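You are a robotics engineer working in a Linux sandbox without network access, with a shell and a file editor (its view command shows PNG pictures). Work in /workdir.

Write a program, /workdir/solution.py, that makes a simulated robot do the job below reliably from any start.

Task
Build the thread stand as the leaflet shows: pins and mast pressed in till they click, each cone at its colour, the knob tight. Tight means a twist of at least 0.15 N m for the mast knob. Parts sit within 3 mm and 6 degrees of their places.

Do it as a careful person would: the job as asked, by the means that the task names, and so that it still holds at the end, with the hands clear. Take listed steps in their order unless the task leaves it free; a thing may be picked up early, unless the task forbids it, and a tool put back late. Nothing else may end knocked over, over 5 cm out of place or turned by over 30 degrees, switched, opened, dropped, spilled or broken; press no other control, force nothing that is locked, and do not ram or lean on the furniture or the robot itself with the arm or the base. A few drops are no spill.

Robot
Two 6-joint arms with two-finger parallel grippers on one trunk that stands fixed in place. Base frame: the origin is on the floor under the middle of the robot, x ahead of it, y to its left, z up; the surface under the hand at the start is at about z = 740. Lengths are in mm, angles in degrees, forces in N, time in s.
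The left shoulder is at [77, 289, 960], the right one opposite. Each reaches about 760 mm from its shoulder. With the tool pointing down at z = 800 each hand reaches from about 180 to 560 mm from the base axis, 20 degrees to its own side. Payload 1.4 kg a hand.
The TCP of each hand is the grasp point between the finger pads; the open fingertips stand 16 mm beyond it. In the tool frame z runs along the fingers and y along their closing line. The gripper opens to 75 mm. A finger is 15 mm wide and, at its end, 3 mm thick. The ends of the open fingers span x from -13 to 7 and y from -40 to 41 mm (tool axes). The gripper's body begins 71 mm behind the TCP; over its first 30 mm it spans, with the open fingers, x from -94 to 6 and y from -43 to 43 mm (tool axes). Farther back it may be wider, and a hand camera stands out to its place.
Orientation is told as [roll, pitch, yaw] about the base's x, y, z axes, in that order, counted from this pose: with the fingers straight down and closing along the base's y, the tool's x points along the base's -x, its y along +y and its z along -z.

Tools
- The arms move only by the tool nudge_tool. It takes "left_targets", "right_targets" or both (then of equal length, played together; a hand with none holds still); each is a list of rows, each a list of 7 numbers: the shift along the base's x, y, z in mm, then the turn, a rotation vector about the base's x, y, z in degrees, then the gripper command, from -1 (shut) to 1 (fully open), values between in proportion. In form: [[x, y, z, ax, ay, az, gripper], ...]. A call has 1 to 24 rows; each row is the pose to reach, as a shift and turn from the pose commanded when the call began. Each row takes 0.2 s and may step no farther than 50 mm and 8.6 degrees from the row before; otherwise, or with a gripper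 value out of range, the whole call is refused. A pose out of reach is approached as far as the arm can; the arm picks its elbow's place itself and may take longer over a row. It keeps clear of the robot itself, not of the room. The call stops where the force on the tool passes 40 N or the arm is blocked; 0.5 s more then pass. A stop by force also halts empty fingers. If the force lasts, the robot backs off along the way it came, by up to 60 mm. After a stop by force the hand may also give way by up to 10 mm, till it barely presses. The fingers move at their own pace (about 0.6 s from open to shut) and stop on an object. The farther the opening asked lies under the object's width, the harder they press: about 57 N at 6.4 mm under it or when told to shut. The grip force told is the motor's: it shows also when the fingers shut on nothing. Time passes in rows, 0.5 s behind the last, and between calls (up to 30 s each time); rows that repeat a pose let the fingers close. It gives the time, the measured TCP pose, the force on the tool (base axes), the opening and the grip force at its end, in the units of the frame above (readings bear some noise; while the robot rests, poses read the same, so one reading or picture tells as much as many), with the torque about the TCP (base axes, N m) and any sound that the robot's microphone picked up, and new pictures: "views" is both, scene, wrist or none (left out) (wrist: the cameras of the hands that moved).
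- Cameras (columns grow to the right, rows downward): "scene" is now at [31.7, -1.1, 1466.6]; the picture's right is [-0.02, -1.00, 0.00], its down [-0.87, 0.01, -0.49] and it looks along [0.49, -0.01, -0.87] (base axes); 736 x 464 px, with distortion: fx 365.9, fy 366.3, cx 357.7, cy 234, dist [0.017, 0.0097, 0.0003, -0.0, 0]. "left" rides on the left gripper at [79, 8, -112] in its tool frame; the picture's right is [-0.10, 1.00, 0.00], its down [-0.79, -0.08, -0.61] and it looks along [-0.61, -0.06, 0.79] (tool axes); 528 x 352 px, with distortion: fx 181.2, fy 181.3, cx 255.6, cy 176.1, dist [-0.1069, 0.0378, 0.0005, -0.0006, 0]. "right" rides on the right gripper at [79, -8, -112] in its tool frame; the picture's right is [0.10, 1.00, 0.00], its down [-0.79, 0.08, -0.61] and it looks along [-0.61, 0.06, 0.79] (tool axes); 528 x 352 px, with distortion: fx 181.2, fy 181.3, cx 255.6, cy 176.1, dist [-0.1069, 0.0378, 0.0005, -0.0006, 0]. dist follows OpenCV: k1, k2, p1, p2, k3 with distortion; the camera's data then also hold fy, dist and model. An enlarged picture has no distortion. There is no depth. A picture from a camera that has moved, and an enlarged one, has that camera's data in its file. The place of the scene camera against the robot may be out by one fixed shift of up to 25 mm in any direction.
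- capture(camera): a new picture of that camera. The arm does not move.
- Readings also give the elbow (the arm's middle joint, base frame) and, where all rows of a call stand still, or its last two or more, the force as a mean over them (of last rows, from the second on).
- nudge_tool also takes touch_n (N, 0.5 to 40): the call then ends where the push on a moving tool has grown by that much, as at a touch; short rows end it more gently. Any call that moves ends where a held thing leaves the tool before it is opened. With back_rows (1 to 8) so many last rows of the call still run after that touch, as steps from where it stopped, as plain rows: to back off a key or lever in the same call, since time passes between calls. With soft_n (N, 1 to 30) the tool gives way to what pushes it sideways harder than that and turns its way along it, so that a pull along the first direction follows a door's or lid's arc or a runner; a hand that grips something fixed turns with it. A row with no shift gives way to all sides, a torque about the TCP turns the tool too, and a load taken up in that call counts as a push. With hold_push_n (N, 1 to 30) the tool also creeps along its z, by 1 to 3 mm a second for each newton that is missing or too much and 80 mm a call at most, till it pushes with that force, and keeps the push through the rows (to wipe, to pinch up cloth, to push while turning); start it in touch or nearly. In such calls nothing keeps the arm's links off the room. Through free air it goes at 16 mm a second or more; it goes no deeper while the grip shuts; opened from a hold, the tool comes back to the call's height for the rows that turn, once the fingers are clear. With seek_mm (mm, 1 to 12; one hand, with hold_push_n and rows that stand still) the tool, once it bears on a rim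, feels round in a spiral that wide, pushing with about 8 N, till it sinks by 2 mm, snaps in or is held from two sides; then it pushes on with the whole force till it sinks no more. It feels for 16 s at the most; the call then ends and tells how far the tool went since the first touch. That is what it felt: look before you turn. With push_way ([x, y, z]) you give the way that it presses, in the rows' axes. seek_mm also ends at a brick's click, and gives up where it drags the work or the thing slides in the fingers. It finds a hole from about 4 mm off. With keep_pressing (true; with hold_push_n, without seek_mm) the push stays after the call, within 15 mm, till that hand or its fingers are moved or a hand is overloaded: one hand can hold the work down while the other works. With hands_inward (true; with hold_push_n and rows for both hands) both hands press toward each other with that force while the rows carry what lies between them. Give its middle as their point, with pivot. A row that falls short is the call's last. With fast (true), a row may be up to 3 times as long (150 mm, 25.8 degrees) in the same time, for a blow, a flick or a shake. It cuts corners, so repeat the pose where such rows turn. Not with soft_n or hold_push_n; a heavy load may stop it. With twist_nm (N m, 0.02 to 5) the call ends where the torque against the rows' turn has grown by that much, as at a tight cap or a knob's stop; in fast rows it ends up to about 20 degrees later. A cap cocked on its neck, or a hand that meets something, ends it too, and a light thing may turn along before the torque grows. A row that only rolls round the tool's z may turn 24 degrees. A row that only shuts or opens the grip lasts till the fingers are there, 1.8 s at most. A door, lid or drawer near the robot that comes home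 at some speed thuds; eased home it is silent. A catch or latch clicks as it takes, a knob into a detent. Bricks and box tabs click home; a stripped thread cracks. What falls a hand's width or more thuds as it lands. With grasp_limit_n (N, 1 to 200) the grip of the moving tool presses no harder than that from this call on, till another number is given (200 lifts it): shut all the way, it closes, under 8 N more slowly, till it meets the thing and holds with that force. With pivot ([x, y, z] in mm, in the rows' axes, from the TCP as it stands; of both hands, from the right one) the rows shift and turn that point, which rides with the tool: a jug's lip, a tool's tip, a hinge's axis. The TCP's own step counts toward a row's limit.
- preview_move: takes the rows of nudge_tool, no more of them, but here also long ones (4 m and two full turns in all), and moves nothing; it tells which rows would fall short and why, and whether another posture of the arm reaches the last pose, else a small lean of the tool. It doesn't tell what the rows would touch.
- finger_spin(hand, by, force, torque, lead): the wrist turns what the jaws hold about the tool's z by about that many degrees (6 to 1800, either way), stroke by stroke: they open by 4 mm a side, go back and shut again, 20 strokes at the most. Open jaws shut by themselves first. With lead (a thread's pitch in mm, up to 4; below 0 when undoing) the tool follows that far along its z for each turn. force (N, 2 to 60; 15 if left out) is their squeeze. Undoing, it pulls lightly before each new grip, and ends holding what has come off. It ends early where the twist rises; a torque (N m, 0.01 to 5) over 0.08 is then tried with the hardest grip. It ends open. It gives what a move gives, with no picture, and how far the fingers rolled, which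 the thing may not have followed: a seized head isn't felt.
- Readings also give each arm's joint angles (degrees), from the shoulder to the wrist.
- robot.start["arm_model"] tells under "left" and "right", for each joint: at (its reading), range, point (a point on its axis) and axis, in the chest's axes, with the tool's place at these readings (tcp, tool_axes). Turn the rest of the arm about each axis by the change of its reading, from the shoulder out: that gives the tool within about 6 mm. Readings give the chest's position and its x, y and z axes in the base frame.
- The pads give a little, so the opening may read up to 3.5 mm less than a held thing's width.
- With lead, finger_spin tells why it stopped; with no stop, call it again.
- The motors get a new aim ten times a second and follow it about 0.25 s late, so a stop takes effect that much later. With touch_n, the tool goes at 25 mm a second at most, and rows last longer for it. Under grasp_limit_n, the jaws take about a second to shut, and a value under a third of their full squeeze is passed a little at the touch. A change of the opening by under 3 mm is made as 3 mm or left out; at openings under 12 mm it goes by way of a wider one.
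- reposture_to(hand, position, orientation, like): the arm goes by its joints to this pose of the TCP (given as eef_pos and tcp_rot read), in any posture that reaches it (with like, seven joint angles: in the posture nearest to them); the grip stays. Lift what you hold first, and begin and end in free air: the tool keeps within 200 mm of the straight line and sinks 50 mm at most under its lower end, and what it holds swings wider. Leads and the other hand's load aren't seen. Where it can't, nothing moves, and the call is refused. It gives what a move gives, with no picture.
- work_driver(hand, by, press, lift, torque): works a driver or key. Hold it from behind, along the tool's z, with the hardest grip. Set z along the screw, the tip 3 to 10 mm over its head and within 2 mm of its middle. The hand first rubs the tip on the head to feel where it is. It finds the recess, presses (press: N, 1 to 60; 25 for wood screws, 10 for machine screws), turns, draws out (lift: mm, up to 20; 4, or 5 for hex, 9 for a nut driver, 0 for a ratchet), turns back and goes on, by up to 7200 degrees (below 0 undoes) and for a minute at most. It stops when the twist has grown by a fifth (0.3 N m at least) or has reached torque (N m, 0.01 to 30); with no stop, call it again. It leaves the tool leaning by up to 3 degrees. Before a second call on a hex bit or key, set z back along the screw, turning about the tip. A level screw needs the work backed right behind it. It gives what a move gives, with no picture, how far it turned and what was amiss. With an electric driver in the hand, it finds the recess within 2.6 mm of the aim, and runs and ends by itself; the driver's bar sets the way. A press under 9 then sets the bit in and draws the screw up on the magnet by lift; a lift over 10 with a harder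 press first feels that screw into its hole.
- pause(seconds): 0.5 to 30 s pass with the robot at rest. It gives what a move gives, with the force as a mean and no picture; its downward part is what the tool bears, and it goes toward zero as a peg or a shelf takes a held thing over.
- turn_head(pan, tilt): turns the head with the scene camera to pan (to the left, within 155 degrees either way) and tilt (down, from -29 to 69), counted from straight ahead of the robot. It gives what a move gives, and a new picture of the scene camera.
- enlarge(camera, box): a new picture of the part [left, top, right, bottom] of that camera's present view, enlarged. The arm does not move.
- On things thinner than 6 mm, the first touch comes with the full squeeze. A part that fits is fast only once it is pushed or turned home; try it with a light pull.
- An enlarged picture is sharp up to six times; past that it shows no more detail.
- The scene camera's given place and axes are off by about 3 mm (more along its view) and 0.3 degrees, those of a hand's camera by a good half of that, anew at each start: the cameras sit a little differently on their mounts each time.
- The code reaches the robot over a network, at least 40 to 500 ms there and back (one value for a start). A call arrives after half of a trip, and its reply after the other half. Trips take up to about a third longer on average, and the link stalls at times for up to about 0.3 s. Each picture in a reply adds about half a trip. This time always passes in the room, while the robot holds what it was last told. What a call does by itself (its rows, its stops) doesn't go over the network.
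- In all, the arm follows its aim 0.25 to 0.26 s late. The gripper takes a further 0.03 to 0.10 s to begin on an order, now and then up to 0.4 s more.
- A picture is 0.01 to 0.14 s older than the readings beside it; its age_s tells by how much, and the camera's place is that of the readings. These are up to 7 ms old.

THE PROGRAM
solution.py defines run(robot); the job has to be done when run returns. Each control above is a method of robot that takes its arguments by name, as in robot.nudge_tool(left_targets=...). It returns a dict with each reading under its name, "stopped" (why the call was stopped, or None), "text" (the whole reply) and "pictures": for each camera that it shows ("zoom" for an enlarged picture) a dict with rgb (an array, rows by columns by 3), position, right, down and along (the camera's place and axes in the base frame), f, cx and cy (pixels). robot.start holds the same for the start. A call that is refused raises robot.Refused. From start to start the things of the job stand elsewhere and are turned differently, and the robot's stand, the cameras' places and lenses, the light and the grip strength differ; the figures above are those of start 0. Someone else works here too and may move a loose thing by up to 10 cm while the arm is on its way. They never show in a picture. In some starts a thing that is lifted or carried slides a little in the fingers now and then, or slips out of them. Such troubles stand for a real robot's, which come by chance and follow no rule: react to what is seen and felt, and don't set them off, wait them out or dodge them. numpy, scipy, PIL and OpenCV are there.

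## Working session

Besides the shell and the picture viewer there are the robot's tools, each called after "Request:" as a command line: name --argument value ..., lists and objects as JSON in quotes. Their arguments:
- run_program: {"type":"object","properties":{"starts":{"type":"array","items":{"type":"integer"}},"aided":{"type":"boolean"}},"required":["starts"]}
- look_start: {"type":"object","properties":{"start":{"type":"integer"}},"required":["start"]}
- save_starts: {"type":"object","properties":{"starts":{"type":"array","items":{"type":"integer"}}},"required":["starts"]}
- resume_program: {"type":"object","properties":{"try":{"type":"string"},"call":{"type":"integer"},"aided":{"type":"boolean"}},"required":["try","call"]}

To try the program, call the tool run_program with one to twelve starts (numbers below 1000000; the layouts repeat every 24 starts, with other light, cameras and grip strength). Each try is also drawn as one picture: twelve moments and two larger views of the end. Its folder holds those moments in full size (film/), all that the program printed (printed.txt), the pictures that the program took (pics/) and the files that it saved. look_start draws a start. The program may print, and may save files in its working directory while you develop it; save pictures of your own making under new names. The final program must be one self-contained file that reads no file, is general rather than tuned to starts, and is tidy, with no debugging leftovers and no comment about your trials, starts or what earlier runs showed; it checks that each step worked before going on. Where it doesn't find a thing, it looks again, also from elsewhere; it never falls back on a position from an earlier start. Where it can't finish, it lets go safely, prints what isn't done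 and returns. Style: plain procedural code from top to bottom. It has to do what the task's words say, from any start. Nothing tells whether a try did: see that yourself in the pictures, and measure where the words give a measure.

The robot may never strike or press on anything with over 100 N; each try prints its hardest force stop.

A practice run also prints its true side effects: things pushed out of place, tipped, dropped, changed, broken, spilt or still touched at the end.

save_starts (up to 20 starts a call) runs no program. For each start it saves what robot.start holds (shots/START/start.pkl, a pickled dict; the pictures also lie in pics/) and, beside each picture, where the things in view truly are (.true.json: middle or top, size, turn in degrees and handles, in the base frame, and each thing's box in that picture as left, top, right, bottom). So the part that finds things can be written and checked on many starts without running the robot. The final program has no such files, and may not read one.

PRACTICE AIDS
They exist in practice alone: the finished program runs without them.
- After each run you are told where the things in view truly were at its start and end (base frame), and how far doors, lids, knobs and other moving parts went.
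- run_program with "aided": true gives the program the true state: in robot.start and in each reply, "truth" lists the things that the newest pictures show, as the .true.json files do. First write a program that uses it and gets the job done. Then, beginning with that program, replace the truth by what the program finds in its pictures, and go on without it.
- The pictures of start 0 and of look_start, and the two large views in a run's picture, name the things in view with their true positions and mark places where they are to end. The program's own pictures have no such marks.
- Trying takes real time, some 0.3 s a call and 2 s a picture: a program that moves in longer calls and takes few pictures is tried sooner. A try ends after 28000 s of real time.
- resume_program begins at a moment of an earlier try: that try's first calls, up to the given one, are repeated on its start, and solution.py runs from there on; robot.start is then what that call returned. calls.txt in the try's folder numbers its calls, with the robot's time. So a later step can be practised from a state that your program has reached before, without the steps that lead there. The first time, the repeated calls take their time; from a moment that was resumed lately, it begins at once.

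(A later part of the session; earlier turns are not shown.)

```bash
cd /workdir/dev; cat src/80_handling.py
```

```text
# ---------------------------------------------------------------- taking and putting

SQUEEZE = {'pin': 200, 'mast': 200, 'bar': 30, 'disc': 8, 'holder': 15, 'cone': 15, 'knob': 20}
AIM = {'pin': .9, 'disc': .9, 'mast': .7, 'bar': .8, 'knob': .6}
STIFFNESS = np.array([300., 430., 260., 20., 20., 20.])  # of the joints, in N m a radian

# The ways through the air: at which height, and how far they are drawn toward the shoulder.
WAYS = ((885, 0), (930, 0), (930, 60), (970, 0), (970, 70), (1020, 0), (1020, 90), (1070, 40), (1070, 140), (1120, 80))

# Where a part is offered to its hole or pin, try after try: so far away from the shoulder, and to the left.
OFFERS = ((0, 0), (0, 0), (1.5, 0), (-1.5, 0), (0, 1.3), (0, -1.3), (2.8, 0), (-2.8, 0))


def within_reach(hand, pose, pull=0., margin=0.):
    """The pose drawn toward the shoulder by pull; to be in reach by a margin it goes in or out, or tilts outward."""
    inward = unit((shoulder(hand) - pose[0]) * [1, 1, 0])
    pulls, tilts = (grid.ravel() for grid in np.meshgrid(np.arange(-160, 200, 2.), np.arange(21)))
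    turns = np.array([turn(2 * k * np.cross(UP, inward)) for k in range(21)])
    poses = pose[0] + (pull + pulls[:, None]) * inward, turns[tilts] @ pose[1]
    best = np.argmin(np.abs(pulls) + 4 * tilts - 100 * np.minimum(reach_margin(hand, poses), margin))
    return poses[0][best], poses[1][best]


def is_near(a, b, shift, angle):
    step = difference(a, b)
    return length(step[:3]) < shift and length(step[3:]) < angle


def route(hand, corners):
    """Poses from corner to corner, along straight lines of the joints."""
    path = corners[:1]
    for start, end in zip(corners, corners[1:]):
        a, b, step = joints_for(hand, start)[0], joints_for(hand, end)[0], difference(end, start)
        count = 1 + int(max(length(step[:3]) / 32, length(step[3:]) / 6, np.abs(b - a).max() / 9))
        path += [true_of(hand, forward(hand, a + (b - a) * (k + 1) / count)) for k in range(count)]
    return path


def clear_way(hand, goal, margin):
    """The lowest way to a pose that keeps the arm and its load clear of things, with its corners well in reach."""
    start, best = tool(hand), (-np.inf, None)
    for level, pull in ((0, 0),) * is_near(start, goal, 20, 12) + WAYS:
        corners = [within_reach(hand, raised(end, level - end[0][2]), pull, margin)
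                   for end in (start, goal) if level > end[0][2]]
        path = route(hand, [start, *corners, goal])
        poses = stacked(path)
        points, radii = bulk(hand, poses)
        gap = np.minimum(gaps(points, radii, standing_things(), 30.), (points[..., 2] - radii).min(1) - TABLE)
        needed = [gap[k] - 2 + .2 * np.linalg.norm(poses[0] - poses[0][k], axis=1) for k in (0, -1)]
        slack = min([(gap - np.minimum(np.minimum(*needed), 25)).min()] + [reach_margin(hand, at) for at in corners])
        if slack > best[0] + 1:
            best = (slack, path[1:])
        if slack >= 0:
            break
    note('travel', hand, level, pull, best[0], len(best[1]))  #DEV
    return best[1]


def travel(hand, goal):
    """Goes to a pose in free air; where the arm falls short on the way, it goes on from there."""
    anchor(hand)
    for margin in (10, 20, 35):
        stopped = move(hand, *clear_way(hand, goal, margin), rest=2)
        if stopped:
            raise Trouble(f'the {hand} hand was stopped on its way: {stopped}')
        anchor(hand)
        if is_near(tool(hand), goal, 25, 12):
            return
        note('say', 'FELL SHORT', difference(goal, tool(hand)))  #DEV
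    raise Trouble(f'the {hand} hand does not get to its place')


def park(hand):
    """Takes a hand to its side, out of the head camera's sight and of the other hand's way."""
    pose = np.array([215., -515. * side_of(hand), 1005.]), leaning(-50 * side_of(hand), 0)
    if length(tool(hand)[0] - pose[0]) > 40:
        travel(hand, pose)


def calibrate(hand):
    """Looks at the base in three postures, to learn the errors of an arm's readings."""
    fingers = []
    for x, y, z, yaw, tilt in ((-170, -50, 200, 0, 15), (-130, 10, 140, -25, 30), (-120, -110, 130, 25, 35)):
        place = on_base(x, y * side_of(hand), z)[0]
        travel(hand, within_reach(hand, (place, leaning(heading(place - shoulder(hand)) + yaw * side_of(hand), tilt))))
        find_mount(hand, fingers)
        view = locate(hand)
        if hand not in S['grey'] and view['located']:
            balance(view)
    if hand not in S['grey']:
        raise Trouble(f'the {hand} camera does not find the base')
    park(hand)


def lower(hand, goal, point=(0, 0, 0), touch=9.):
    """Takes a point of the tool gently down as for a pose; returns how much is left, and whether it touched."""
    goal = shifted(tool(hand), miss_of(hand, goal, point))
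    for _ in range(4):
        before = tool(hand)[0][2]
        stopped = move(hand, goal, shift=5., touch_n=touch)
        left = -miss_of(hand, goal, point)[2]
        if not stopped or left < 1.5 or before - tool(hand)[0][2] < 1.5 or S[hand]['lost']:
            break
    return left, bool(stopped)


def lift(hand, height, pace=16.):
    """Takes the tool straight up, as far as its reach allows; returns why it stopped."""
    poses = [within_reach(hand, raised(tool(hand), share * height)) for share in (.3, .6, 1)]
    return move(hand, *poses, shift=pace, rest=0)


def holds_something(hand):
    thing = S[hand]['holds']
    return thing is not None and not S[hand]['lost'] and thing['width'] - 6 < opening(hand) < thing['width'] + 5


def check_hold(hand):
    if not holds_something(hand):
        raise Trouble(f'the {S[hand]["holds"]["kind"]} is not between the fingers')


def depth_play(view, point, spread):
    """The play of a camera that is unsure only of how far away a point is."""
    ray = unit(point - view['pose'][0])
    return .01 * EYE3 + spread ** 2 * np.outer(ray, ray)


def ways_to_slip(thing, place, axes):
    """How a thing may have moved in the fingers: groups of poses, each with shifts to try, the likelier first.

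    From the hand a slide of a pin or the mast looks like a swivel; but these swivel far only when they are bumped.
    """
    pose, pads, still = thing['pose'], place + 7 * axes[:, 2], np.zeros((1, 3))

    def swivelled(count, pace):
        return [compose((pads, turn(k * pace * axes[:, 1])), shifted(pose, -pads)) for k in range(-count, count + 1)]

    if thing['kind'] not in STEEL:
        slides = np.array([(x, 0, z) for x in range(-14, 15, 2) for z in range(-14, 15, 2)]) @ axes.T
        return [(swivelled(8, min(7.5, 160 / size_of(thing['kind']))), slides)]
    pace = 80 / length(pose[0] - pads)
    groups = [[shifted(pose, slide * pose[1][:, 2]) for slide in np.arange(-33, 20, 1.5)], swivelled(32, pace)]
    return [(starts, still) for starts in (swivelled(2, pace), *groups[::-1 if thing['bumped'] else 1])]


def measure_held(hand, loaded=False):
    """Finds how a thing lies in the fingers, where it may have slid and swivelled; returns whether it was seen.

    The hand's camera cannot well tell how far away it is, so the head's camera looks too.
    """
    thing = S[hand]['holds']
    located = locate(hand, loaded)['located']
    frame = tool(hand)
    thing['pose'] = pose = held_pose(hand)
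    hull = np.vstack([hull_of(thing), point_of(thing, -25 * (thing['kind'] in STEEL))])
    hull = hull[np.linalg.norm(hull - pose[0], axis=1) < 95]
    views = [close_up(hand, hull, 16)]
    plays = [depth_play(views[0], pose[0], 2.)]
    if located and not loaded:
        views.append(head_view(hull, 30))
        plays.append(.4 * EYE3)
    note('before', 'held', thing, views)  #DEV
    fits = []
    for starts, slides in ways_to_slip(thing, *frame):
        share = refit(thing, views, plays, starts, slides, (2, 1, 2, .7, 3, .7), frame)
        fits.append((share, thing['pose']))
        thing['pose'] = pose
        if share > .75:
            break
    share, thing['pose'] = max(fits, key=lambda fit: fit[0])
    note('after', 'held', thing, views, share, hand)  #DEV
    note('say', 'groups', [round(fit[0], 2) for fit in fits]) if len(fits) > 1 else None  #DEV
    thing['in_hand'] = compose(inverse(frame), thing['pose'])
    return share >= FAIR


def gauge(hand):
    """The true pose of a held thing that may bear on something, which bends the arm more than its readings tell."""
    arm, thing = S[hand], S[hand]['holds']
    unloaded = arm['errors'], arm['doubt'], thing['in_hand']
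    if thing['kind'] in STEEL:
        locate(hand, True)
    else:
        measure_held(hand, True)
    pose = held_pose(hand)
    note('look', hand, thing)  #DEV
    arm['errors'], arm['doubt'], thing['in_hand'] = unloaded
    return pose


def fingertips(pose, width=0.):
    """The height of the fingers' lowest point at a pose."""
    return (np.vstack(finger_points(width)) @ pose[1][2]).min() + pose[0][2]


def height_over(thing, pose):
    """How far the tool has to rise from a grasp till its fingers are well above the thing."""
    return max(hull_of(thing)[:, 2].max() - fingertips(pose) + 10, 28.)


def leanings(thing):
    """Poses of a fallen thing that look alike to the head camera: it may lean or lie on something."""
    middle, size = middle_of(thing), size_of(thing['kind'])
    ray = unit(S['overview']['pose'][0] - middle)
    across = unit(np.cross(ray, thing['pose'][1][:, 1 if thing['kind'] == 'bar' else 2]))
    pace = min(250 / size, 10)
    turns = [turn(pace * (pitch * across + .8 * yaw * UP)) for pitch in range(-int(20 / pace), int(20 / pace) + 1)
             for yaw in (-1, 0, 1)]
    return [compose((middle + rise * ray, turned), shifted(thing['pose'], -middle))
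            for rise in np.arange(0, min(size / 2, 36), 7.) for turned in turns]


def has_fallen(thing):
    return abs(thing['pose'][1][2, 2]) < .98 or (thing['kind'] == 'bar' and thing['handled'])


def sight(hand, thing):
    """Makes a thing's pose exact in a close-up of a hand's camera."""
    depth = 3. if locate(hand)['located'] else 1.
    view, middle = close_up(hand, hull_of(thing), 18), middle_of(thing)
    starts, lean = (leanings(thing), 4.) if has_fallen(thing) else ([thing['pose']], 1.5)
    slides = np.array(list(itertools.product(np.arange(-9, 9.1, 1.5), repeat=2))) @ view['pose'][1][:, :2].T
    note('before', 'take', thing, [view])  #DEV
    share = refit(thing, [view], [depth_play(view, middle, depth)], starts, slides, (2.5, 2.5, 1.5, lean, lean, 3))
    note('after', 'take', thing, [view], share, hand)  #DEV
    if share < FAIR:
        thing['missed_at'] = middle
        raise Trouble(f'the {thing["kind"]} is not where it was')


def take(step):
    """Takes a thing as planned and lifts it free."""
    hand, thing = step['hand'], step['thing']
    kind, planned = thing['kind'], compose(inverse(step['take']), thing['pose'])
    rise = height_over(thing, step['take'])
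    S[hand].update(grip=grip_for(step['width'] + 2 * SPARE), lost=False)
    travel(hand, within_reach(hand, raised(step['take'], rise + 20 * has_fallen(thing))))
    sight(hand, thing)
    grasp = compose(thing['pose'], inverse(planned))
    settle(hand, within_reach(hand, raised(grasp, rise - 5)), 2.)
    left, touched = lower(hand, grasp)
    if left > 5 or is_hindered():
        raise Trouble(f'the hand met something on its way down to the {kind}')
    settle(hand, raised(grasp, left + 1.5) if touched else grasp, 1.2)
    set_opening(hand, 0, grasp_limit_n=SQUEEZE[kind])
    slip = difference(compose(inverse(tool(hand)), thing['pose']), planned) * [1, 0, 1, 0, 1, 0]
    if not thing['handled']:
        thing['first'] = thing['pose']
        S['vacant'] *= cv2.erode(uncovered(S['overview'], [thing]), np.ones((5, 5)))
    thing.update(in_hand=displaced(planned, slip), width=step['width'], home=False, handled=True, bumped=False)
    if kind == 'mast' and abs(opening(hand) + 1 - thing['width']) > 2:  # It lay on another side than it seemed to.
        thing.update(in_hand=compose(thing['in_hand'], (np.zeros(3), about_z(90))), width=24 - thing['width'])
    step['origin'], S[hand]['holds'] = thing['pose'], thing
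    note('state', hand, 'shut', grasp)  #DEV
    check_hold(hand)
    stopped = move(hand, raised(tool(hand), way_out(thing, thing['pose']) + 4), shift=8., rest=0)
    if stopped or lift(hand, 22):
        raise Trouble(f'the {kind} did not come up with the fingers')


def release(hand):
    """Opens the fingers and takes them up."""
    thing = S[hand]['holds']
    set_opening(hand, min(opening(hand), thing['width'] + 5) + 2 * SPARE - 1, grasp_limit_n=200)
    S[hand]['holds'] = None
    lift(hand, height_over(thing, tool(hand)) + (0 if thing['kind'] in STEEL else way_out(thing, thing['pose']) / 2))


def press(hand, seat):
    """Pushes a held pin or mast down from its seat's pose, harder and harder, till it clicks.

    The soft joints give way to the push, so each is commanded further by as much as it will give.
    """
    angles = joints_for(hand, seat)[0]
    give = np.degrees(np.degrees(-joint_slopes(hand, angles, S[hand]['holds']['in_hand'][0])[2]) / 1000 / STIFFNESS)
    for force in range(2, 60, 6):
        stopped = 'snap' in S['heard'] or drive(hand, [angles + force * give], rest=2)['stopped']
        note('press', hand, force, seat, give)  #DEV
        if stopped or tool(hand)[0][2] < seat[0][2] - 11:
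            break
    drive(hand, [angles + 3 * give], rest=2)
    note('press', hand, 'eased', seat, give)  #DEV
    return 'snap' in S['heard']


def is_caught(hand):
    """Tries with a light pull whether the held thing is fast; a longer pull would lift the whole stand."""
    before = tool(hand)
    move(hand, raised(before, 10), shift=3., rest=3)
    caught = tool(hand)[0][2] - before[0][2] < 6 and S['reading'][hand + '_force'][2] < -4.5
    note('say', 'PULL', tool(hand)[0] - before[0], S['reading'][hand + '_force'], caught)  #DEV
    if caught:
        move(hand, before, shift=3.)
    return caught


def dip(hand, mouth):
    """Lines the held thing up over its hole or pin and dips it in; returns whether it went in.

    The shoulder dips it in alone, as the other joints would stick and jerk.
    """
    thing = S[hand]['holds']
    kind, foot = thing['kind'], thing['in_hand'][0]
    way = joint_slopes(hand, read_angles(hand), foot)[:, 1]
    along = way / way[2]
    settle(hand, shifted(mouth, 3.5 * along), AIM.get(kind, 1.3), foot, along)
    command, depth = joints(hand, S[hand]['command'])[0], 4.5 - miss_of(hand, mouth, foot)[2]
    ahead = command[1] - read_angles(hand)[1]
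    steps = np.linspace(.4, 1, 3) * (JOINT_PLAY[1] - ahead - depth / way[2])
    drive(hand, [command + [0, step, 0, 0, 0, 0] for step in steps])
    note('say', 'dipped', miss_of(hand, mouth, foot), S['reading'][hand + '_force'])  #DEV
    if kind != 'knob':
        move(hand, shifted(tool(hand), miss_of(hand, raised(mouth, -8), foot)), shift=2.)
    check_hold(hand)
    place, axes = gauge(hand)
    miss = compose(mouth, thing['in_hand'])[0] - place
    note('say', 'dip', miss, 'read', miss_of(hand, mouth, foot), 'tilt', np.degrees(np.arccos(min(axes[2, 2], 1))), S['reading'][hand + '_force'])  #DEV
    if kind == 'knob':
        return (miss[2] > 1 and length(miss[:2]) < 2.7 and axes[2, 2] > .985) or is_caught(hand)
    level = axes[2, 2] > (.9 if kind == 'disc' and length(miss[:2]) < 4 else .985)
    if kind in STEEL and level and miss[2] < -1.5 and S['reading'][hand + '_force'][2] > 8:
        # Its foot already stands beside the hole, so it lies farther along the camera's line of sight.
        ray = foot - S[hand]['mount'][0]
        thing['in_hand'] = shifted(thing['in_hand'], ray * miss[2] / (tool(hand)[1] @ ray)[2])
        note('say', 'foot is lower', miss[2])  #DEV
    return (miss[2] > 4 and level) or 'snap' in S['heard']


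def set_down(hand, goal, entry, last):
    """Lowers the held thing, over its pin or into its hole if it has one; returns whether it got there."""
    thing = S[hand]['holds']
    kind, foot, seat = thing['kind'], thing['in_hand'][0], compose(goal, thing['in_hand'])[0][2]
    S['heard'] = ''
    if not entry or kind == 'cone':
        settle(hand, raised(goal, entry + 5), 1.5, foot)
    elif not dip(hand, raised(goal, entry)):
        return False
    if kind in STEEL and entry:
        if entry > SOCKET + 1:
            lower(hand, raised(goal, 2), foot, 6.)
        return not last or press(hand, goal)
    if kind == 'knob' and last:
        return True
    if kind == 'bar' and last:
        lower(hand, raised(goal, -1), foot, 6.)
        above = gauge(hand)[0][2] - seat
        note('say', 'bar above its seat', above)  #DEV
        return above < 2.3
    if kind == 'cone' and last:
        if lower(hand, raised(goal, 6), foot)[0] > 5:
            return False
        locate(hand)
        settle(hand, raised(goal, 3), .6, foot)
        note('state', hand, 'lowered', goal)  #DEV
        return True
    threaded = entry and kind in ('disc', 'holder')
    left, _ = lower(hand, raised(goal, max(0., seat + 1.5 - fingertips(goal, opening(hand))) if threaded else 0.), foot)
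    note('state', hand, 'lowered', goal)  #DEV
    return left < (entry - 15 if threaded else 8)


def aim(step):
    """The tool's pose that has the held thing at its place, however it lies in the fingers by now."""
    hand, thing, (place, axes) = step['hand'], step['thing'], step['place']
    now = step['give'][1] @ thing['in_hand'][1]
    if is_round(thing['kind']):
        axes = swing(now[:, 2], axes[:, 2]) @ now
    else:
        axes = max(twins(thing['kind'], (place, axes))[1], key=lambda twin: (twin * now).sum())
    pose = compose((place, axes), inverse(thing['in_hand']))
    if not is_near(pose, step['give'], 8, 10):
        hold = stacked([inverse(thing['in_hand'])]), np.array([thing['width']])
        costs, tools = grasp_costs(hand, thing, step['place'], step['last'], hold)
        note('say', 'replan', difference(pose, step['give']), costs)  #DEV
        if not np.isfinite(costs[0]):
            raise Trouble(f'the {thing["kind"]} lies badly in the fingers')
        pose = step['give'] = tools[0][0], tools[1][0]
    return pose


def hover(step, height):
    """Brings the held thing over its place and measures it there; returns whether it was seen."""
    hand = step['hand']
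    for _ in range(3):
        goal = aim(step)
        travel(hand, within_reach(hand, raised(goal, height)))
        check_hold(hand)
        seen = measure_held(hand)
        if is_near(aim(step), goal, 12, 12):
            return seen
    raise Trouble(f'the {step["thing"]["kind"]} does not stay put in the fingers')


def put(step):
    """Brings the held thing to its place and lets it go."""
    hand, thing = step['hand'], step['thing']
    entry, unseen = way_out(thing, step['place']), 0
    for ahead, aside in OFFERS if entry else OFFERS[:2]:
        unseen += not hover(step, entry + 20)
        if unseen > 1:
            break
        goal = shifted(aim(step), about_z(heading(step['place'][0] - shoulder(hand))) @ [ahead, aside, 0])
        note('say', 'offer', ahead, aside)  #DEV
        if move(hand, raised(goal, entry + 7), shift=8., rest=2):
            raise Trouble(f'the {thing["kind"]} met something or slipped')
        locate(hand)
        if set_down(hand, goal, entry, step['last']):
            check_hold(hand)
            felt = step['last'] and thing['kind'] in (*STEEL, 'disc', 'holder')
            thing.update(pose=step['place'], last_seen=step['place'][0], home=felt or 'snap' in S['heard'],
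                         placings=thing['placings'] + step['last'])
            release(hand)
            return
        check_hold(hand)
        thing['bumped'] = True
        lift(hand, goal[0][2] + entry + 20 - tool(hand)[0][2], 8.)
    raise Trouble(f'the {thing["kind"]} does not go into its place')


def let_go(hand):
    """Opens the fingers where they are and takes them up."""
    width = opening(hand) if S[hand]['holds'] is None else S[hand]['holds']['width']
    S[hand]['holds'] = None
    set_opening(hand, max(width, opening(hand)) + 2 * SPARE, grasp_limit_n=200)
    lift(hand, 60)


def lay_down(hand):
    """Lowers the held thing to a free spot of the mat, just as it lies in the fingers."""
    thing = S[hand]['holds']
    spots = [place for place, _ in free_places(dict(thing, kind='disc'), False)]
    spot = min(spots, key=lambda place: abs(length((place - shoulder(hand))[:2]) - 350), default=tool(hand)[0])
    axes = leaning(heading(spot - shoulder(hand)), 20)
    hull = hull_of(dict(thing, pose=held_pose(hand, (np.zeros(3), axes))))
    low = min(hull[:, 2].min(), fingertips((np.zeros(3), axes)))
    goal = np.r_[(spot - hull.mean(0))[:2], ground(spot) + 1 - low], axes
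    travel(hand, within_reach(hand, raised(goal, 40)))
    lower(hand, within_reach(hand, goal))
    thing['pose'] = held_pose(hand)


def recover(step):
    """After something went wrong, puts down what the hand still holds and leaves the hand in free air."""
    hand, thing = step['hand'], step['thing']
    thing.update(failures=thing['failures'] + [step['choice']], last_seen=tool(hand)[0])
    places = [step['origin']]
    if holds_something(hand) and thing['kind'] != 'bar':
        places += [place for lying in range(1 + (thing['kind'] != 'disc')) for place in free_places(thing, lying)]
    tries = 0
    for place in places:
        way = dict(step, give=step['take'], place=place, last=False)
        with contextlib.suppress(Trouble, S['robot'].Refused):
            if holds_something(hand) and tries < 3:
                aim(way)
                tries += 1
                note('say', 'putting back', place[0] - S['base'][0])  #DEV
                put(way)
                return
    with contextlib.suppress(Trouble, S['robot'].Refused):
        if holds_something(hand):
            note('say', 'laying down')  #DEV
            lay_down(hand)
    let_go(hand)
```

```bash
cd /workdir/dev; cat src/70_plan.py src/88_knob.py
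```

```text
# ---------------------------------------------------------------- planning

# Points of the pads (x and z in the tool's axes), from their middle to the corners of their tip.
PADS = ((-2.5, 2), (-2.5, 7), (-2.5, 11), (1.5, 12.7), (-6, 12.7), (2.6, 13.6))

# Where a thing may be taken: how far along its y, how high, from which side, and what that costs.
HOLDS = {
    'pin': ((0, 60, 0, 0), (0, 48, 0, .5), (0, 70, 0, .5)),
    'disc': ((0, 2.4, 0, 0), (0, 3.6, 0, 1), (0, 4.8, 0, 3)),
    'holder': ((0, 14, 0, 0), (0, 21, 0, 1)),
    'cone': ((0, 50, 0, 0), (0, 38, 0, 1), (0, 64, 0, .5), (0, 22, 0, 3)),
    'mast': tuple((0, z, yaw, cost) for z, cost in ((110, 0), (80, .5), (138, .5)) for yaw in (0, 90)),
    'bar': tuple((y, 4, 90, abs(y) / 40) for y in (-120, -90, -60, -30, 0)),
    'knob': ((0, 11.5, 0, 0),),
}
PAD_COSTS = {
    'pin': (0, .7, 2, 5, 5, 7), 'disc': (0, 0, 0, 1.5, 1.5), 'holder': (0, 0, .7, 3, 3), 'cone': (0, .7, 2, 5, 5),
    'mast': (0, .7, 2, 5, 5, 7), 'bar': (0, 0, 1, 4, 4), 'knob': (0, 0, .5, 2, 2),
}
LOW_THINGS = ('mat', 'cleats', 'base', 'pedestal', 'trestle', 'disc')
SPARE = 7.
CORNERWISE = 24.
HOP = 6.


@functools.cache
def grasps(kind):
    """All ways to hold a thing: the tool's poses in the thing's axes, the widths and the costs.

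    The hand's camera should see the knob from the side, and the middle of the bar past the hand.
    A holder that lies may also be taken by its ends.
    """
    poses, widths, costs = [], [], []
    form, low, high, a, b = next(piece for piece in SHAPES[kind] if piece[2] > HOLDS[kind][0][1])
    tilts = np.arange(-60, 61, 5.) if kind in ('disc', 'bar') else np.arange(-150, 160, 7.5)
    skews = (0, -CORNERWISE, CORNERWISE) if kind == 'bar' else (0,)
    for (y, z, yaw, cost), tilt, skew in itertools.product(HOLDS[kind], tilts, skews):
        for (x, depth), extra in zip(PADS, PAD_COSTS[kind]):
            axes = turn([0, skew, 0]) @ leaning(yaw, tilt)
            poses.append(([0, y, z] - axes @ [x, 0, depth], axes))
            widths.append(2 * (np.interp(z - 8, (low, high), (a, b)) if form == 'round' else a if yaw else b))
            costs.append(cost + extra + 8 * bool(skew) + 12 * (tilt < 0 and (kind == 'knob' or y < -80)))
    for side, (x, depth) in itertools.product((-90, 90), PADS[:3]) if kind == 'holder' else ():
        axes = turn([side, 0, 0])
        poses.append((height_of(kind) / 2 * UP - axes @ [x, 0, depth], axes))
        widths.append(height_of(kind))
        costs.append(2 + depth / 10)
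    return stacked(poses), np.array(widths), np.array(costs)


def twins(kind, pose):
    """The poses that look like a pose."""
    turns = np.array([about_z(yaw) for yaw in range(0, 360, 15 if is_round(kind) else 180)])
    return compose(pose, (np.zeros((len(turns), 3)), turns))


def way_out(thing, pose):
    """How far a thing has to be lifted from a pose till it is free."""
    holes = np.array([on_base(0, y)[0] for y in PIN_HOLES])
    if thing['kind'] in STEEL and pose[1][2, 2] > .9:
        top = DECK if ground(pose[0]) == DECK else MAT + height_of('rack' if thing['kind'] == 'pin' else 'block')
        return top - pose[0][2]
    if np.linalg.norm((holes - pose[0])[:, :2], axis=1).min() < SHAPES[thing['kind']][0][3] + 3:
        return PIN_TOP - pose[0][2]
    return max(0., on_base(0, 0, height_of('mast') - SOCKET)[0][2] - pose[0][2]) if pose[0][2] > PIN_TOP else 0.


def grasp_costs(hand, thing, pose, last=False, choices=None):
    """What each grasp costs with the thing at a pose, and the tool's pose for it.

    At their last place, discs and holders may slide down the last bit of their pin by themselves,
    while pins and the mast need the hand's camera to look down at their foot, past the cones.
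    """
    poses, widths = choices or grasps(thing['kind'])[:2]
    drop = last * {'disc': 8., 'holder': 4.}.get(thing['kind'], 0.)
    places, axes = twins(thing['kind'], pose)
    tools = compose((places[:, None], axes[:, None]), poses)
    costs = np.full(tools[0].shape[:2], np.inf)
    margin = reach_margin(hand, tools)
    able = (margin > 0) & (tools[1][..., 2, 2] < -.2) & (np.abs(tools[1][..., 2, 1]) < .55)
    able &= compose(tools, ((-2, 0, 15), EYE3))[0][..., 2] + drop > ground(pose[0], 20) - 12 * (ground(pose[0]) < DECK)
    chosen = tools[0][able], tools[1][able]
    if able.any():
        margin = np.minimum(margin[able], reach_margin(hand, raised(chosen, way_out(thing, pose) + 15)))
        points, radii = arm_points(hand, chosen, np.broadcast_to(widths + 2 * SPARE, able.shape)[able])
        points[..., 2] += drop
        others = standing_things([thing])
        wary = radii + np.minimum(np.linalg.norm(points[0] - points[0, 0], axis=1) / 15, 6) * (radii > 0)
        floor = np.minimum((points[..., 2] - wary).min(1) - TABLE, 10)
        floor = np.minimum(floor, gaps(points, wary, [t for t in others if t['kind'] in LOW_THINGS], 10.))
        able[able] = keep = (floor > -.3) & (margin > 0)
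        points, floor, margin = points[keep], floor[keep], margin[keep]
    if able.any():
        tall, chosen = [t for t in others if t['kind'] not in LOW_THINGS], (tools[0][able], tools[1][able])
        gap = gaps(points, radii, tall, 25.)
        overhead = [t for t in tall if t['pose'][0][2] > pose[0][2] + 100]
        for rise in range(15, 140, 15):  # The hand comes from above, past a guide bar that is on the mast.
            gap = np.minimum(gap, gaps(points + rise * UP, radii + 8, overhead, 25.))
        own = gaps(points, radii, [dict(thing, pose=raised(pose, drop))], 4.)
        angles, steep = joints_for(hand, chosen)[0], np.degrees(np.arccos(-chosen[1][:, 2, 2]))
        cost = 5 * np.exp(-margin / 10) + 3 * np.exp(-floor / 1.5) + 12 * np.exp(-gap / 4) + 2 * np.exp(-gap / 12)
        cost += ((angles[:, 4] - 90) / 50) ** 2 + (angles[:, 5] / 100) ** 2 + ((steep - 25) / 35) ** 2
        cost += (np.maximum(angles[:, 0], 0) / 62) ** 4
        if last and thing['kind'] in STEEL:
            eyes, looks = compose(chosen, S[hand]['mount'])
            sights = np.linspace(pose[0] + 25 * UP, eyes + 25 * UP, 30, axis=1)
            cost += 6 * np.exp(-np.maximum(gaps(sights, np.zeros(30), tall, 25.), 0) / 6) * (thing['kind'] == 'mast')
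            _, down, along = compose(inverse((eyes, looks)), pose)[0].T
            cost += (np.maximum(looks[:, 2, 2], 0) / .13) ** 2 + (np.maximum(-down / along - .8, 0) / .05) ** 2
        costs[able] = np.where((gap > 0) & (own > 2), cost, np.inf)
    best, each = costs.argmin(0), np.arange(len(widths))
    return costs[best, each], (tools[0][best, each], tools[1][best, each])


def free_places(thing, lying):
    """Places where a thing can be put down, to be taken anew or by the other hand."""
    kind, others = thing['kind'], standing_things([thing])
    if kind == 'bar':
        return [thing['first']] * (thing['first'] is not None)
    if kind in STEEL and not lying:
        holes = [on_base(0, y, 4 - SOCKET) for y in PIN_HOLES * (kind == 'pin')]
        return [hole for hole in holes if not any(length(hole[0] - t['pose'][0]) < 15 for t in others)]
    spots = np.array([on_base(x, y, MAT - DECK)[0] for x in range(-220, 1, 12) for y in range(-216, 217, 12)])
    far = np.max([np.linalg.norm((spots - shoulder(hand))[:, :2], axis=1) for hand in HANDS], 0)
    places = []
    rests = [rest for rest in RESTS[kind] if rest not in (STANDING, HEADSTAND)]
    for yaw, rest in itertools.product(range(0, 360, 30), rests) if lying else [(0, STANDING)]:
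        axes = S['base'][1] @ about_z(yaw) @ turn(rest)
        hulls = hull_of(dict(kind=kind, pose=resting_pose(kind, axes, np.zeros(3)))) + spots[:, None]
        room = gaps(hulls, np.zeros(hulls.shape[1]), [t for t in others if t['kind'] != 'mat'], 45.)
        worth = np.where((room > 12) & on_mat(hulls, 25 if lying else 8).all(1), room - far / 10, -np.inf)
        for _ in range(2 if lying else 4):
            if np.isfinite(worth.max()):
                best = spots[worth.argmax()]
                places.append(resting_pose(kind, axes, best))
                worth[np.linalg.norm(spots - best, axis=1) < 90] = -np.inf
    return places


def plan(thing, goal, limit=np.inf):
    """The first move of the cheapest way to bring a thing to its goal, if that costs less than the limit.

    Grasps like those that have failed with the thing cost more, so that the next try differs.
    """
    kind = thing['kind']
    (spots, turns), widths, extras = grasps(kind)
    extras = np.array([extras, extras], float)
    for side, k in thing['failures']:
        apart = np.linalg.norm(spots - spots[k], axis=1) / 20 + np.linalg.norm(turns - turns[k], axis=(1, 2)) / .4
        extras[side] += 4 * np.exp(-apart)
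    places = [thing['pose'], goal]
    tables = [[grasp_costs(hand, thing, thing['pose']) for hand in HANDS],
              [grasp_costs(hand, thing, goal, True) for hand in HANDS]]
    best = None
    for stage in range(2 + (kind not in ('disc', 'bar'))):
        least = sum(min(costs.min() for costs, _ in table) for table in tables[:2])
        if least + (HOP, 2 * HOP + 3, 2 * HOP + 6)[stage] >= limit:
            break
        for place in free_places(thing, stage == 2) if stage else ():
            places.append(place)
            tables.append([grasp_costs(hand, thing, place) for hand in HANDS])
        costs = np.array([[costs for costs, _ in table] for table in tables]) + extras / 2
        moves = costs[:, None] + costs + HOP
        rest = np.where(np.arange(len(places)) == 1, 0, np.inf)
        for _ in range(3):
            rest = np.minimum(rest, (moves.min((2, 3)) + rest).min(1))
        totals = moves[0] + rest[:, None, None]
        to, side, k = np.unravel_index(totals.argmin(), totals.shape)
        if totals.min() < limit:
            limit = totals.min()
            start, end = ((tables[at][side][1][0][k], tables[at][side][1][1][k]) for at in (0, to))
            best = dict(cost=limit, thing=thing, hand=HANDS[side], choice=(side, k), width=widths[k], take=start,
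                        give=end, origin=thing['pose'], place=places[to], last=to == 1)
    return best


# ---------------------------------------------------------------- the guide bar and the knob

KNOB_SEAT, KNOB_THREAD, KNOB_WIDTH = 156.3, 5.5, 25.
KNOB_CLEAR = 45.  # the opening at which the fingers pass round the knob
TIGHT = .3  # N m, twice what is asked


def part(kind):
    return next(thing for thing in S['parts'] if thing['kind'] == kind)


def bar_seat():
    return on_base(0, 0, KNOB_SEAT - height_of('bar'))


def bar_turn():
    """How far the head camera sees the guide bar turned from its place, as the play on the mast allows."""
    bar, (place, axes) = part('bar'), bar_seat()
    view = close_up('scene', hull_of(bar), 30)
    starts = [(place, about_z(yaw) @ axes) for yaw in range(-12, 13, 2)]
    share = refit(bar, [view], (), starts, np.zeros((1, 3)), (1, 1, .2, .3, .3, 1.5))
    yaw = wrapped(heading(bar['pose'][1][:, 0]) - heading(axes[:, 0]), 180)
    note('say', 'bar turn', yaw, share, bar['pose'][0] - place)  #DEV
    note('view', 'bar', view, [bar])  #DEV
    if share < FAIR:
        raise Trouble('the guide bar is not in its place')
    return yaw


def straighten_bar(limit):
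    """If the guide bar is turned by more than a limit, pushes its nearer end in line."""
    yaw = bar_turn()
    if abs(yaw) < limit:
        return
    spot, ahead = on_base(-9, 110 * np.sign(yaw), KNOB_SEAT - 5)[0], S['base'][1][:, 0]
    ways = []
    for hand, swerve, tilt in itertools.product(HANDS, range(-40, 41, 10), (30, 40, 50)):
        axes = leaning(heading(ahead) + swerve, tilt)
        poses = [(spot - axes @ [-9, 0, 16] - back * ahead + up * UP, axes) for back, up in ((30, 35), (30, 0), (0, 0))]
        ways.append((min(reach_margin(hand, stacked(poses)).min(), 25) - abs(swerve) / 4 - tilt / 5, hand, poses))
    _, hand, (above, behind, pushed) = max(ways, key=lambda way: way[0])
    S[hand]['grip'] = grip_for(2)
    travel(hand, above)
    locate(hand)
    settle(hand, behind, 1.5)
    locate(hand)
    move(hand, pushed, shift=3., rest=2)
    note('state', hand, 'pushed the bar', pushed)  #DEV
    move(hand, behind, above, shift=10.)
    park(hand)
    bar_turn()  #DEV


def longest_stroke():
    """The hand that can best turn the seated knob, and the tool's poses along a clockwise stroke.

    A tilted hand has the lowest corner of its pads at the foot of the knob's rim, so that they bear on all of it.
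    """
    turns = np.array([about_z(yaw) for yaw in range(360, -360, -6)])
    seats = (np.tile(on_base(0, 0, KNOB_SEAT)[0], (len(turns), 1)), turns)
    best = (-np.inf, None, None)
    for hand, tilt in itertools.product(HANDS, range(0, 46, 5)):
        axes = leaning(0, tilt)
        poses = compose(seats, ([-7 * np.cos(np.radians(2 * tilt)), 0, 6.5] - axes @ [5, 0, 16], axes))
        free = np.minimum(reach_margin(hand, poses), reach_margin(hand, raised(poses, 30))) > 10
        if free.any():
            points, radii = arm_points(hand, (poses[0][free], poses[1][free]), np.full(free.sum(), KNOB_CLEAR))
            free[free] = gaps(points, radii, S['fixed'], 20.) > 15
        first, last = max(np.flatnonzero(np.diff(np.r_[0, free, 0])).reshape(-1, 2), key=np.ptp, default=(0, 0))
        spare = max(0, last - first - 26) // 2
        first, last = first + spare, last - spare
        if 6 * (last - first) - tilt > best[0] and last - first > 4:
            best = (6 * (last - first) - tilt, hand, [(poses[0][k], poses[1][k]) for k in range(first, last)])
    if best[1] is None:
        raise Trouble('no hand can turn the knob')
    return best[1:]


def nearest_of(hand, stroke):
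    return int(np.argmin([length(difference(tool(hand), pose)[3:]) for pose in stroke]))


def go_over_knob(hand, stroke, height):
    """Brings the open hand over the knob, and learns its errors at both ends of a stroke."""
    S[hand]['grip'] = grip_for(KNOB_CLEAR)
    for end in (stroke[-1], stroke[0]):
        travel(hand, raised(end, height + 28))
        locate(hand)


def leave_knob(hand):
    set_opening(hand, KNOB_CLEAR, grasp_limit_n=200)
    lift(hand, 30, 10.)
    park(hand)


def grip_knob(hand, stroke, force):
    """Goes back over the knob to the start of a stroke and shuts the fingers; returns whether they hold the knob."""
    for _ in range(2):
        set_opening(hand, KNOB_CLEAR)
        move(hand, *[raised(pose, 18) for pose in stroke[nearest_of(hand, stroke)::-1]], shift=12., rest=2)
        locate(hand)
        settle(hand, raised(stroke[0], 15), 2.)
        left, touched = lower(hand, stroke[0])
        if left < 5:
            settle(hand, raised(stroke[0], left + 1.5) if touched else stroke[0], 1.2)
            set_opening(hand, 0, grasp_limit_n=force)
            note('state', hand, 'shut', stroke[0])  #DEV
            if abs(opening(hand) - KNOB_WIDTH) < 4:
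                return True
    return False


def twist(hand):
    return S['reading'][hand + '_ft_torque'][2]


def tighten(hand, stroke, friction):
    """Grips the knob anew and turns it on in small steps; returns whether it came tight within that stroke."""
    for pose in rows_to(stroke[0], stroke[-1], angle=3.1) if grip_knob(hand, stroke, 45) else ():
        drive(hand, [joints_for(hand, pose)[0]])
        note('state', hand, f'tighten {friction}', pose)  #DEV
        if twist(hand) - friction > TIGHT or abs(opening(hand) - KNOB_WIDTH) > 4:
            return abs(opening(hand) - KNOB_WIDTH) <= 4
    return False


def screw(height):
    """Screws the knob down from a height, stroke by stroke; returns whether it came tight in two grips running.

    The poses of a stroke lie 6 degrees apart, and the thread's pitch is 1 mm.
    """
    hand, seated = longest_stroke()
    go_over_knob(hand, seated, height)
    frictions, tight = [], False
    for _ in range(int(60 * (height + 2) / (len(seated) - 1)) + 4):
        stroke = [raised(pose, max(height, 0) - k / 40) for k, pose in enumerate(seated)]
        if not grip_knob(hand, stroke, 30):
            break
        stopped = move(hand, *stroke[1:], twist_nm=.2)
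        height -= nearest_of(hand, stroke) / 60
        note('state', hand, f'stroke {height:.1f}', stroke[nearest_of(hand, stroke)])  #DEV
        friction = max(np.median(frictions or [.1]), 0)
        if stopped or height < -1.2 or (height < 1 and twist(hand) - friction > .15):
            tight = tighten(hand, stroke[:6], friction) and tighten(hand, stroke[:5], friction)
        elif height > 1:
            frictions.append(twist(hand))
        if tight:
            break
    leave_knob(hand)
    return tight


def slacken():
    """Undoes the seated knob by part of a turn, which frees the guide bar."""
    hand, seated = longest_stroke()
    stroke = seated[:13][::-1]
    go_over_knob(hand, stroke, 0.)
    if grip_knob(hand, stroke, 60):
        move(hand, *stroke[1:])
        note('state', hand, 'slackened', stroke[-1])  #DEV
    leave_knob(hand)


def knob_height():
    """How far above its seat the head camera sees the knob; None if it is not on the mast."""
    knob, view = part('knob'), close_up('scene', on_base(0, 0, KNOB_SEAT + 12)[0], 50)
    best = (.62, None)
    for height in (0, 2, 4, 6):
        knob['pose'] = on_base(0, 0, KNOB_SEAT + height)
        score, _ = score_fit(view, knob, (.3, 1, 2, .3, .3, .1), 2.5)
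        if score > best[0]:
            best = (score, knob['pose'][0][2] - DECK - KNOB_SEAT)
    note('say', 'knob height', *best)  #DEV
    knob['pose'] = None if best[1] is None else on_base(0, 0, KNOB_SEAT + best[1])
    return best[1]
```

View /workdir/runs/034_start150/film.png

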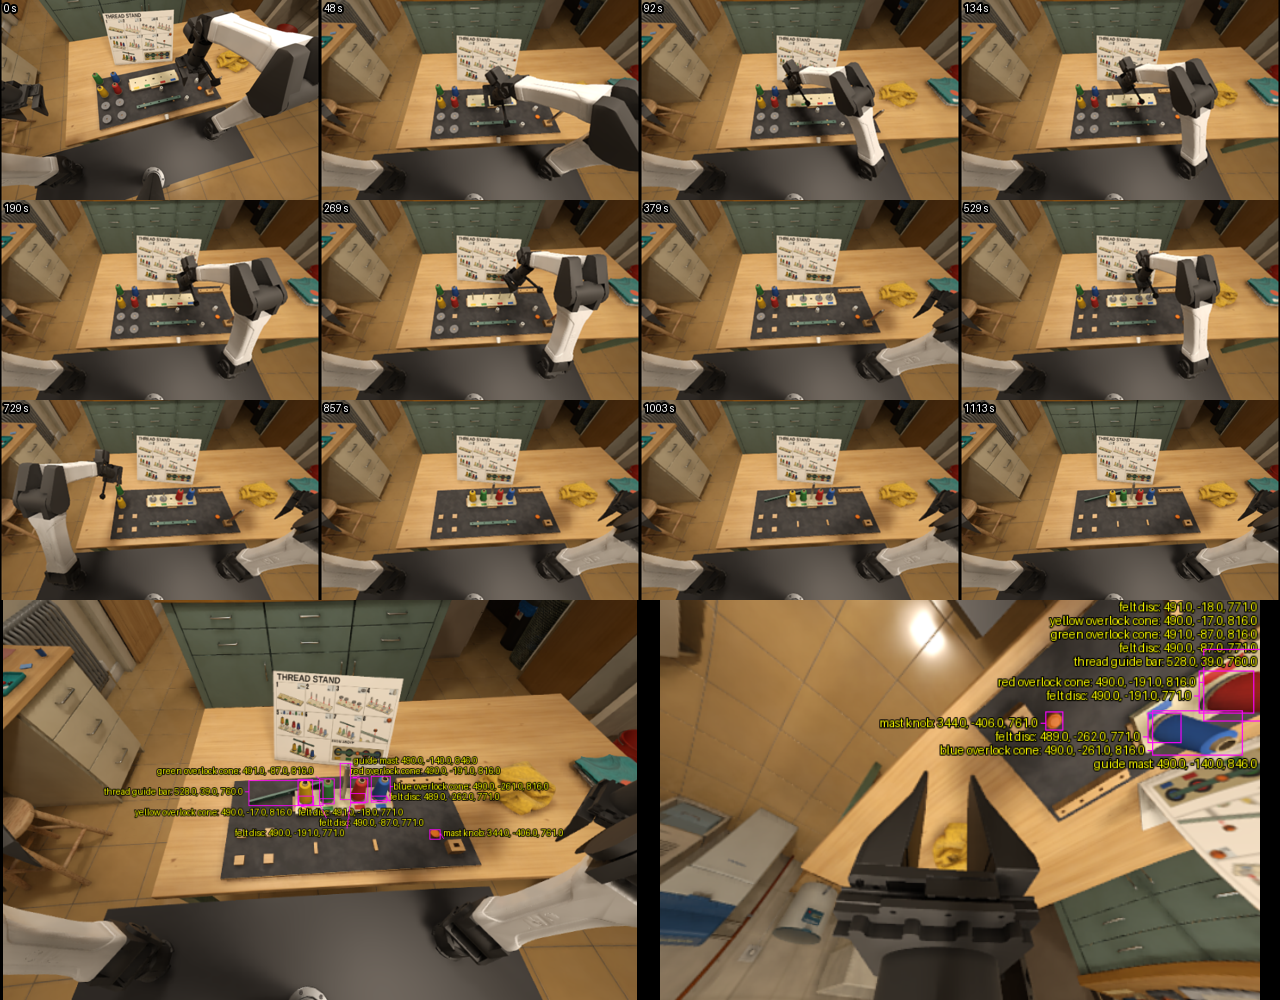

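View /workdir/runs/034_start169/film.png

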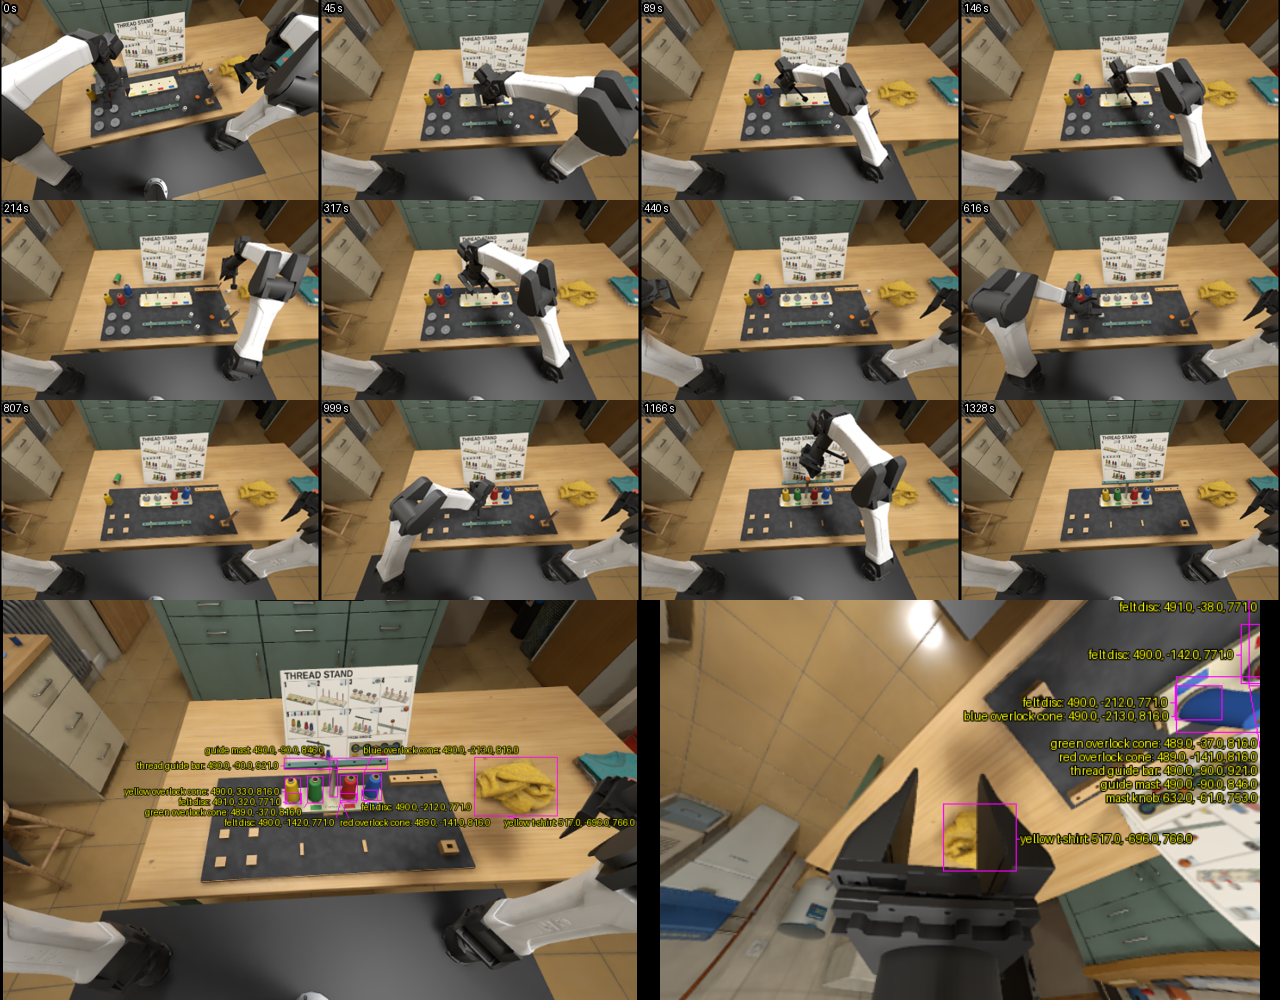

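```bash
cd /workdir/runs; ls 034_start150/pics | grep png | tail -90 | tr '\n' ' '; echo; cat 034_start150/printed.txt; tail -120 034_start150/calls.txt | cut -c1-150 | head -70
```

```text
655_zoom.png 656_zoom.png 657_zoom.png 660_zoom.png 661_zoom.png 672_zoom.png 673_zoom.png 676_zoom.png 677_zoom.png 689_zoom.png 690_zoom.png 691_zoom.png 693_zoom.png 700_zoom.png 701_zoom.png 703_zoom.png 704_zoom.png 707_zoom.png 708_zoom.png 709_zoom.png 711_zoom.png 719_zoom.png 720_zoom.png 723_zoom.png 724_zoom.png 727_zoom.png 728_zoom.png 729_zoom.png 732_zoom.png 736_zoom.png 737_zoom.png 739_zoom.png 740_zoom.png 744_zoom.png 745_zoom.png 746_zoom.png 749_zoom.png 750_zoom.png 752_zoom.png 753_zoom.png 755_zoom.png 756_zoom.png 758_zoom.png 759_zoom.png 760_zoom.png 762_zoom.png 763_zoom.png 765_zoom.png 766_zoom.png 771_zoom.png 772_zoom.png 775_zoom.png 776_zoom.png 778_zoom.png 779_zoom.png 782_zoom.png 783_zoom.png 785_zoom.png 786_zoom.png 789_zoom.png 790_zoom.png 792_zoom.png 793_zoom.png 796_zoom.png 797_zoom.png 799_zoom.png 800_zoom.png 803_zoom.png 804_zoom.png 806_zoom.png 807_zoom.png 808_zoom.png 810_zoom.png 811_zoom.png 813_zoom.png 814_zoom.png 818_zoom.png 819_zoom.png 822_zoom.png 823_zoom.png 825_zoom.png 826_zoom.png 829_zoom.png 830_zoom.png 832_zoom.png 833_zoom.png 836_zoom.png 837_zoom.png 840_zoom.png 841_zoom.png 
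Trying again: the right hand was stopped on its way: stopped in row 5 (right hand): the held thing left the tool; the commanded pose is now the measured one.
Stopped: a bar is not to be found. Not done: guide bar, knob, last check.
667 942.6 s nudge_tool
668 942.7 s enlarge
669 943.0 s enlarge
670 944.4 s nudge_tool
671 945.7 s nudge_tool
672 945.8 s enlarge
673 946.0 s enlarge
674 948.2 s nudge_tool
675 949.4 s nudge_tool
676 949.4 s enlarge
677 949.6 s enlarge
678 949.7 s enlarge
679 951.5 s nudge_tool
680 951.6 s enlarge
681 952.9 s nudge_tool
682 954.2 s nudge_tool
683 955.4 s nudge_tool
684 955.6 s enlarge
685 955.8 s enlarge
686 957.3 s nudge_tool
687 957.4 s enlarge
688 957.6 s enlarge
689 959.9 s nudge_tool
690 961.2 s nudge_tool
691 965.5 s nudge_tool
692 965.6 s enlarge
693 965.8 s enlarge
694 967.8 s enlarge
695 974.6 s nudge_tool
696 975.6 s nudge_tool
697 975.6 s enlarge
698 975.8 s enlarge
699 980.5 s nudge_tool
700 980.6 s enlarge
701 980.8 s enlarge
702 982.8 s nudge_tool
703 982.9 s enlarge
704 983.1 s enlarge
705 986.0 s nudge_tool
706 986.2 s enlarge
707 986.3 s enlarge
708 987.5 s enlarge
709 991.5 s nudge_tool
710 991.6 s enlarge
711 991.8 s enlarge
712 995.2 s nudge_tool
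713 995.3 s enlarge
714 995.4 s enlarge
715 1001.0 s nudge_tool
716 1002.8 s nudge_tool
717 1007.2 s nudge_tool
718 1007.3 s enlarge
719 1007.6 s enlarge
720 1012.5 s nudge_tool
721 1015.6 s nudge_tool
722 1015.7 s enlarge
723 1015.9 s enlarge
724 1018.0 s nudge_tool
725 1018.0 s enlarge
726 1018.4 s enlarge
727 1021.9 s nudge_tool
728 1026.0 s nudge_tool
729 1026.1 s enlarge
730 1026.3 s enlarge
731 1029.5 s nudge_tool
732 1029.5 s enlarge
733 1029.8 s enlarge
734 1033.4 s nudge_tool
735 1035.9 s nudge_tool
736 1036.0 s enlarge
```

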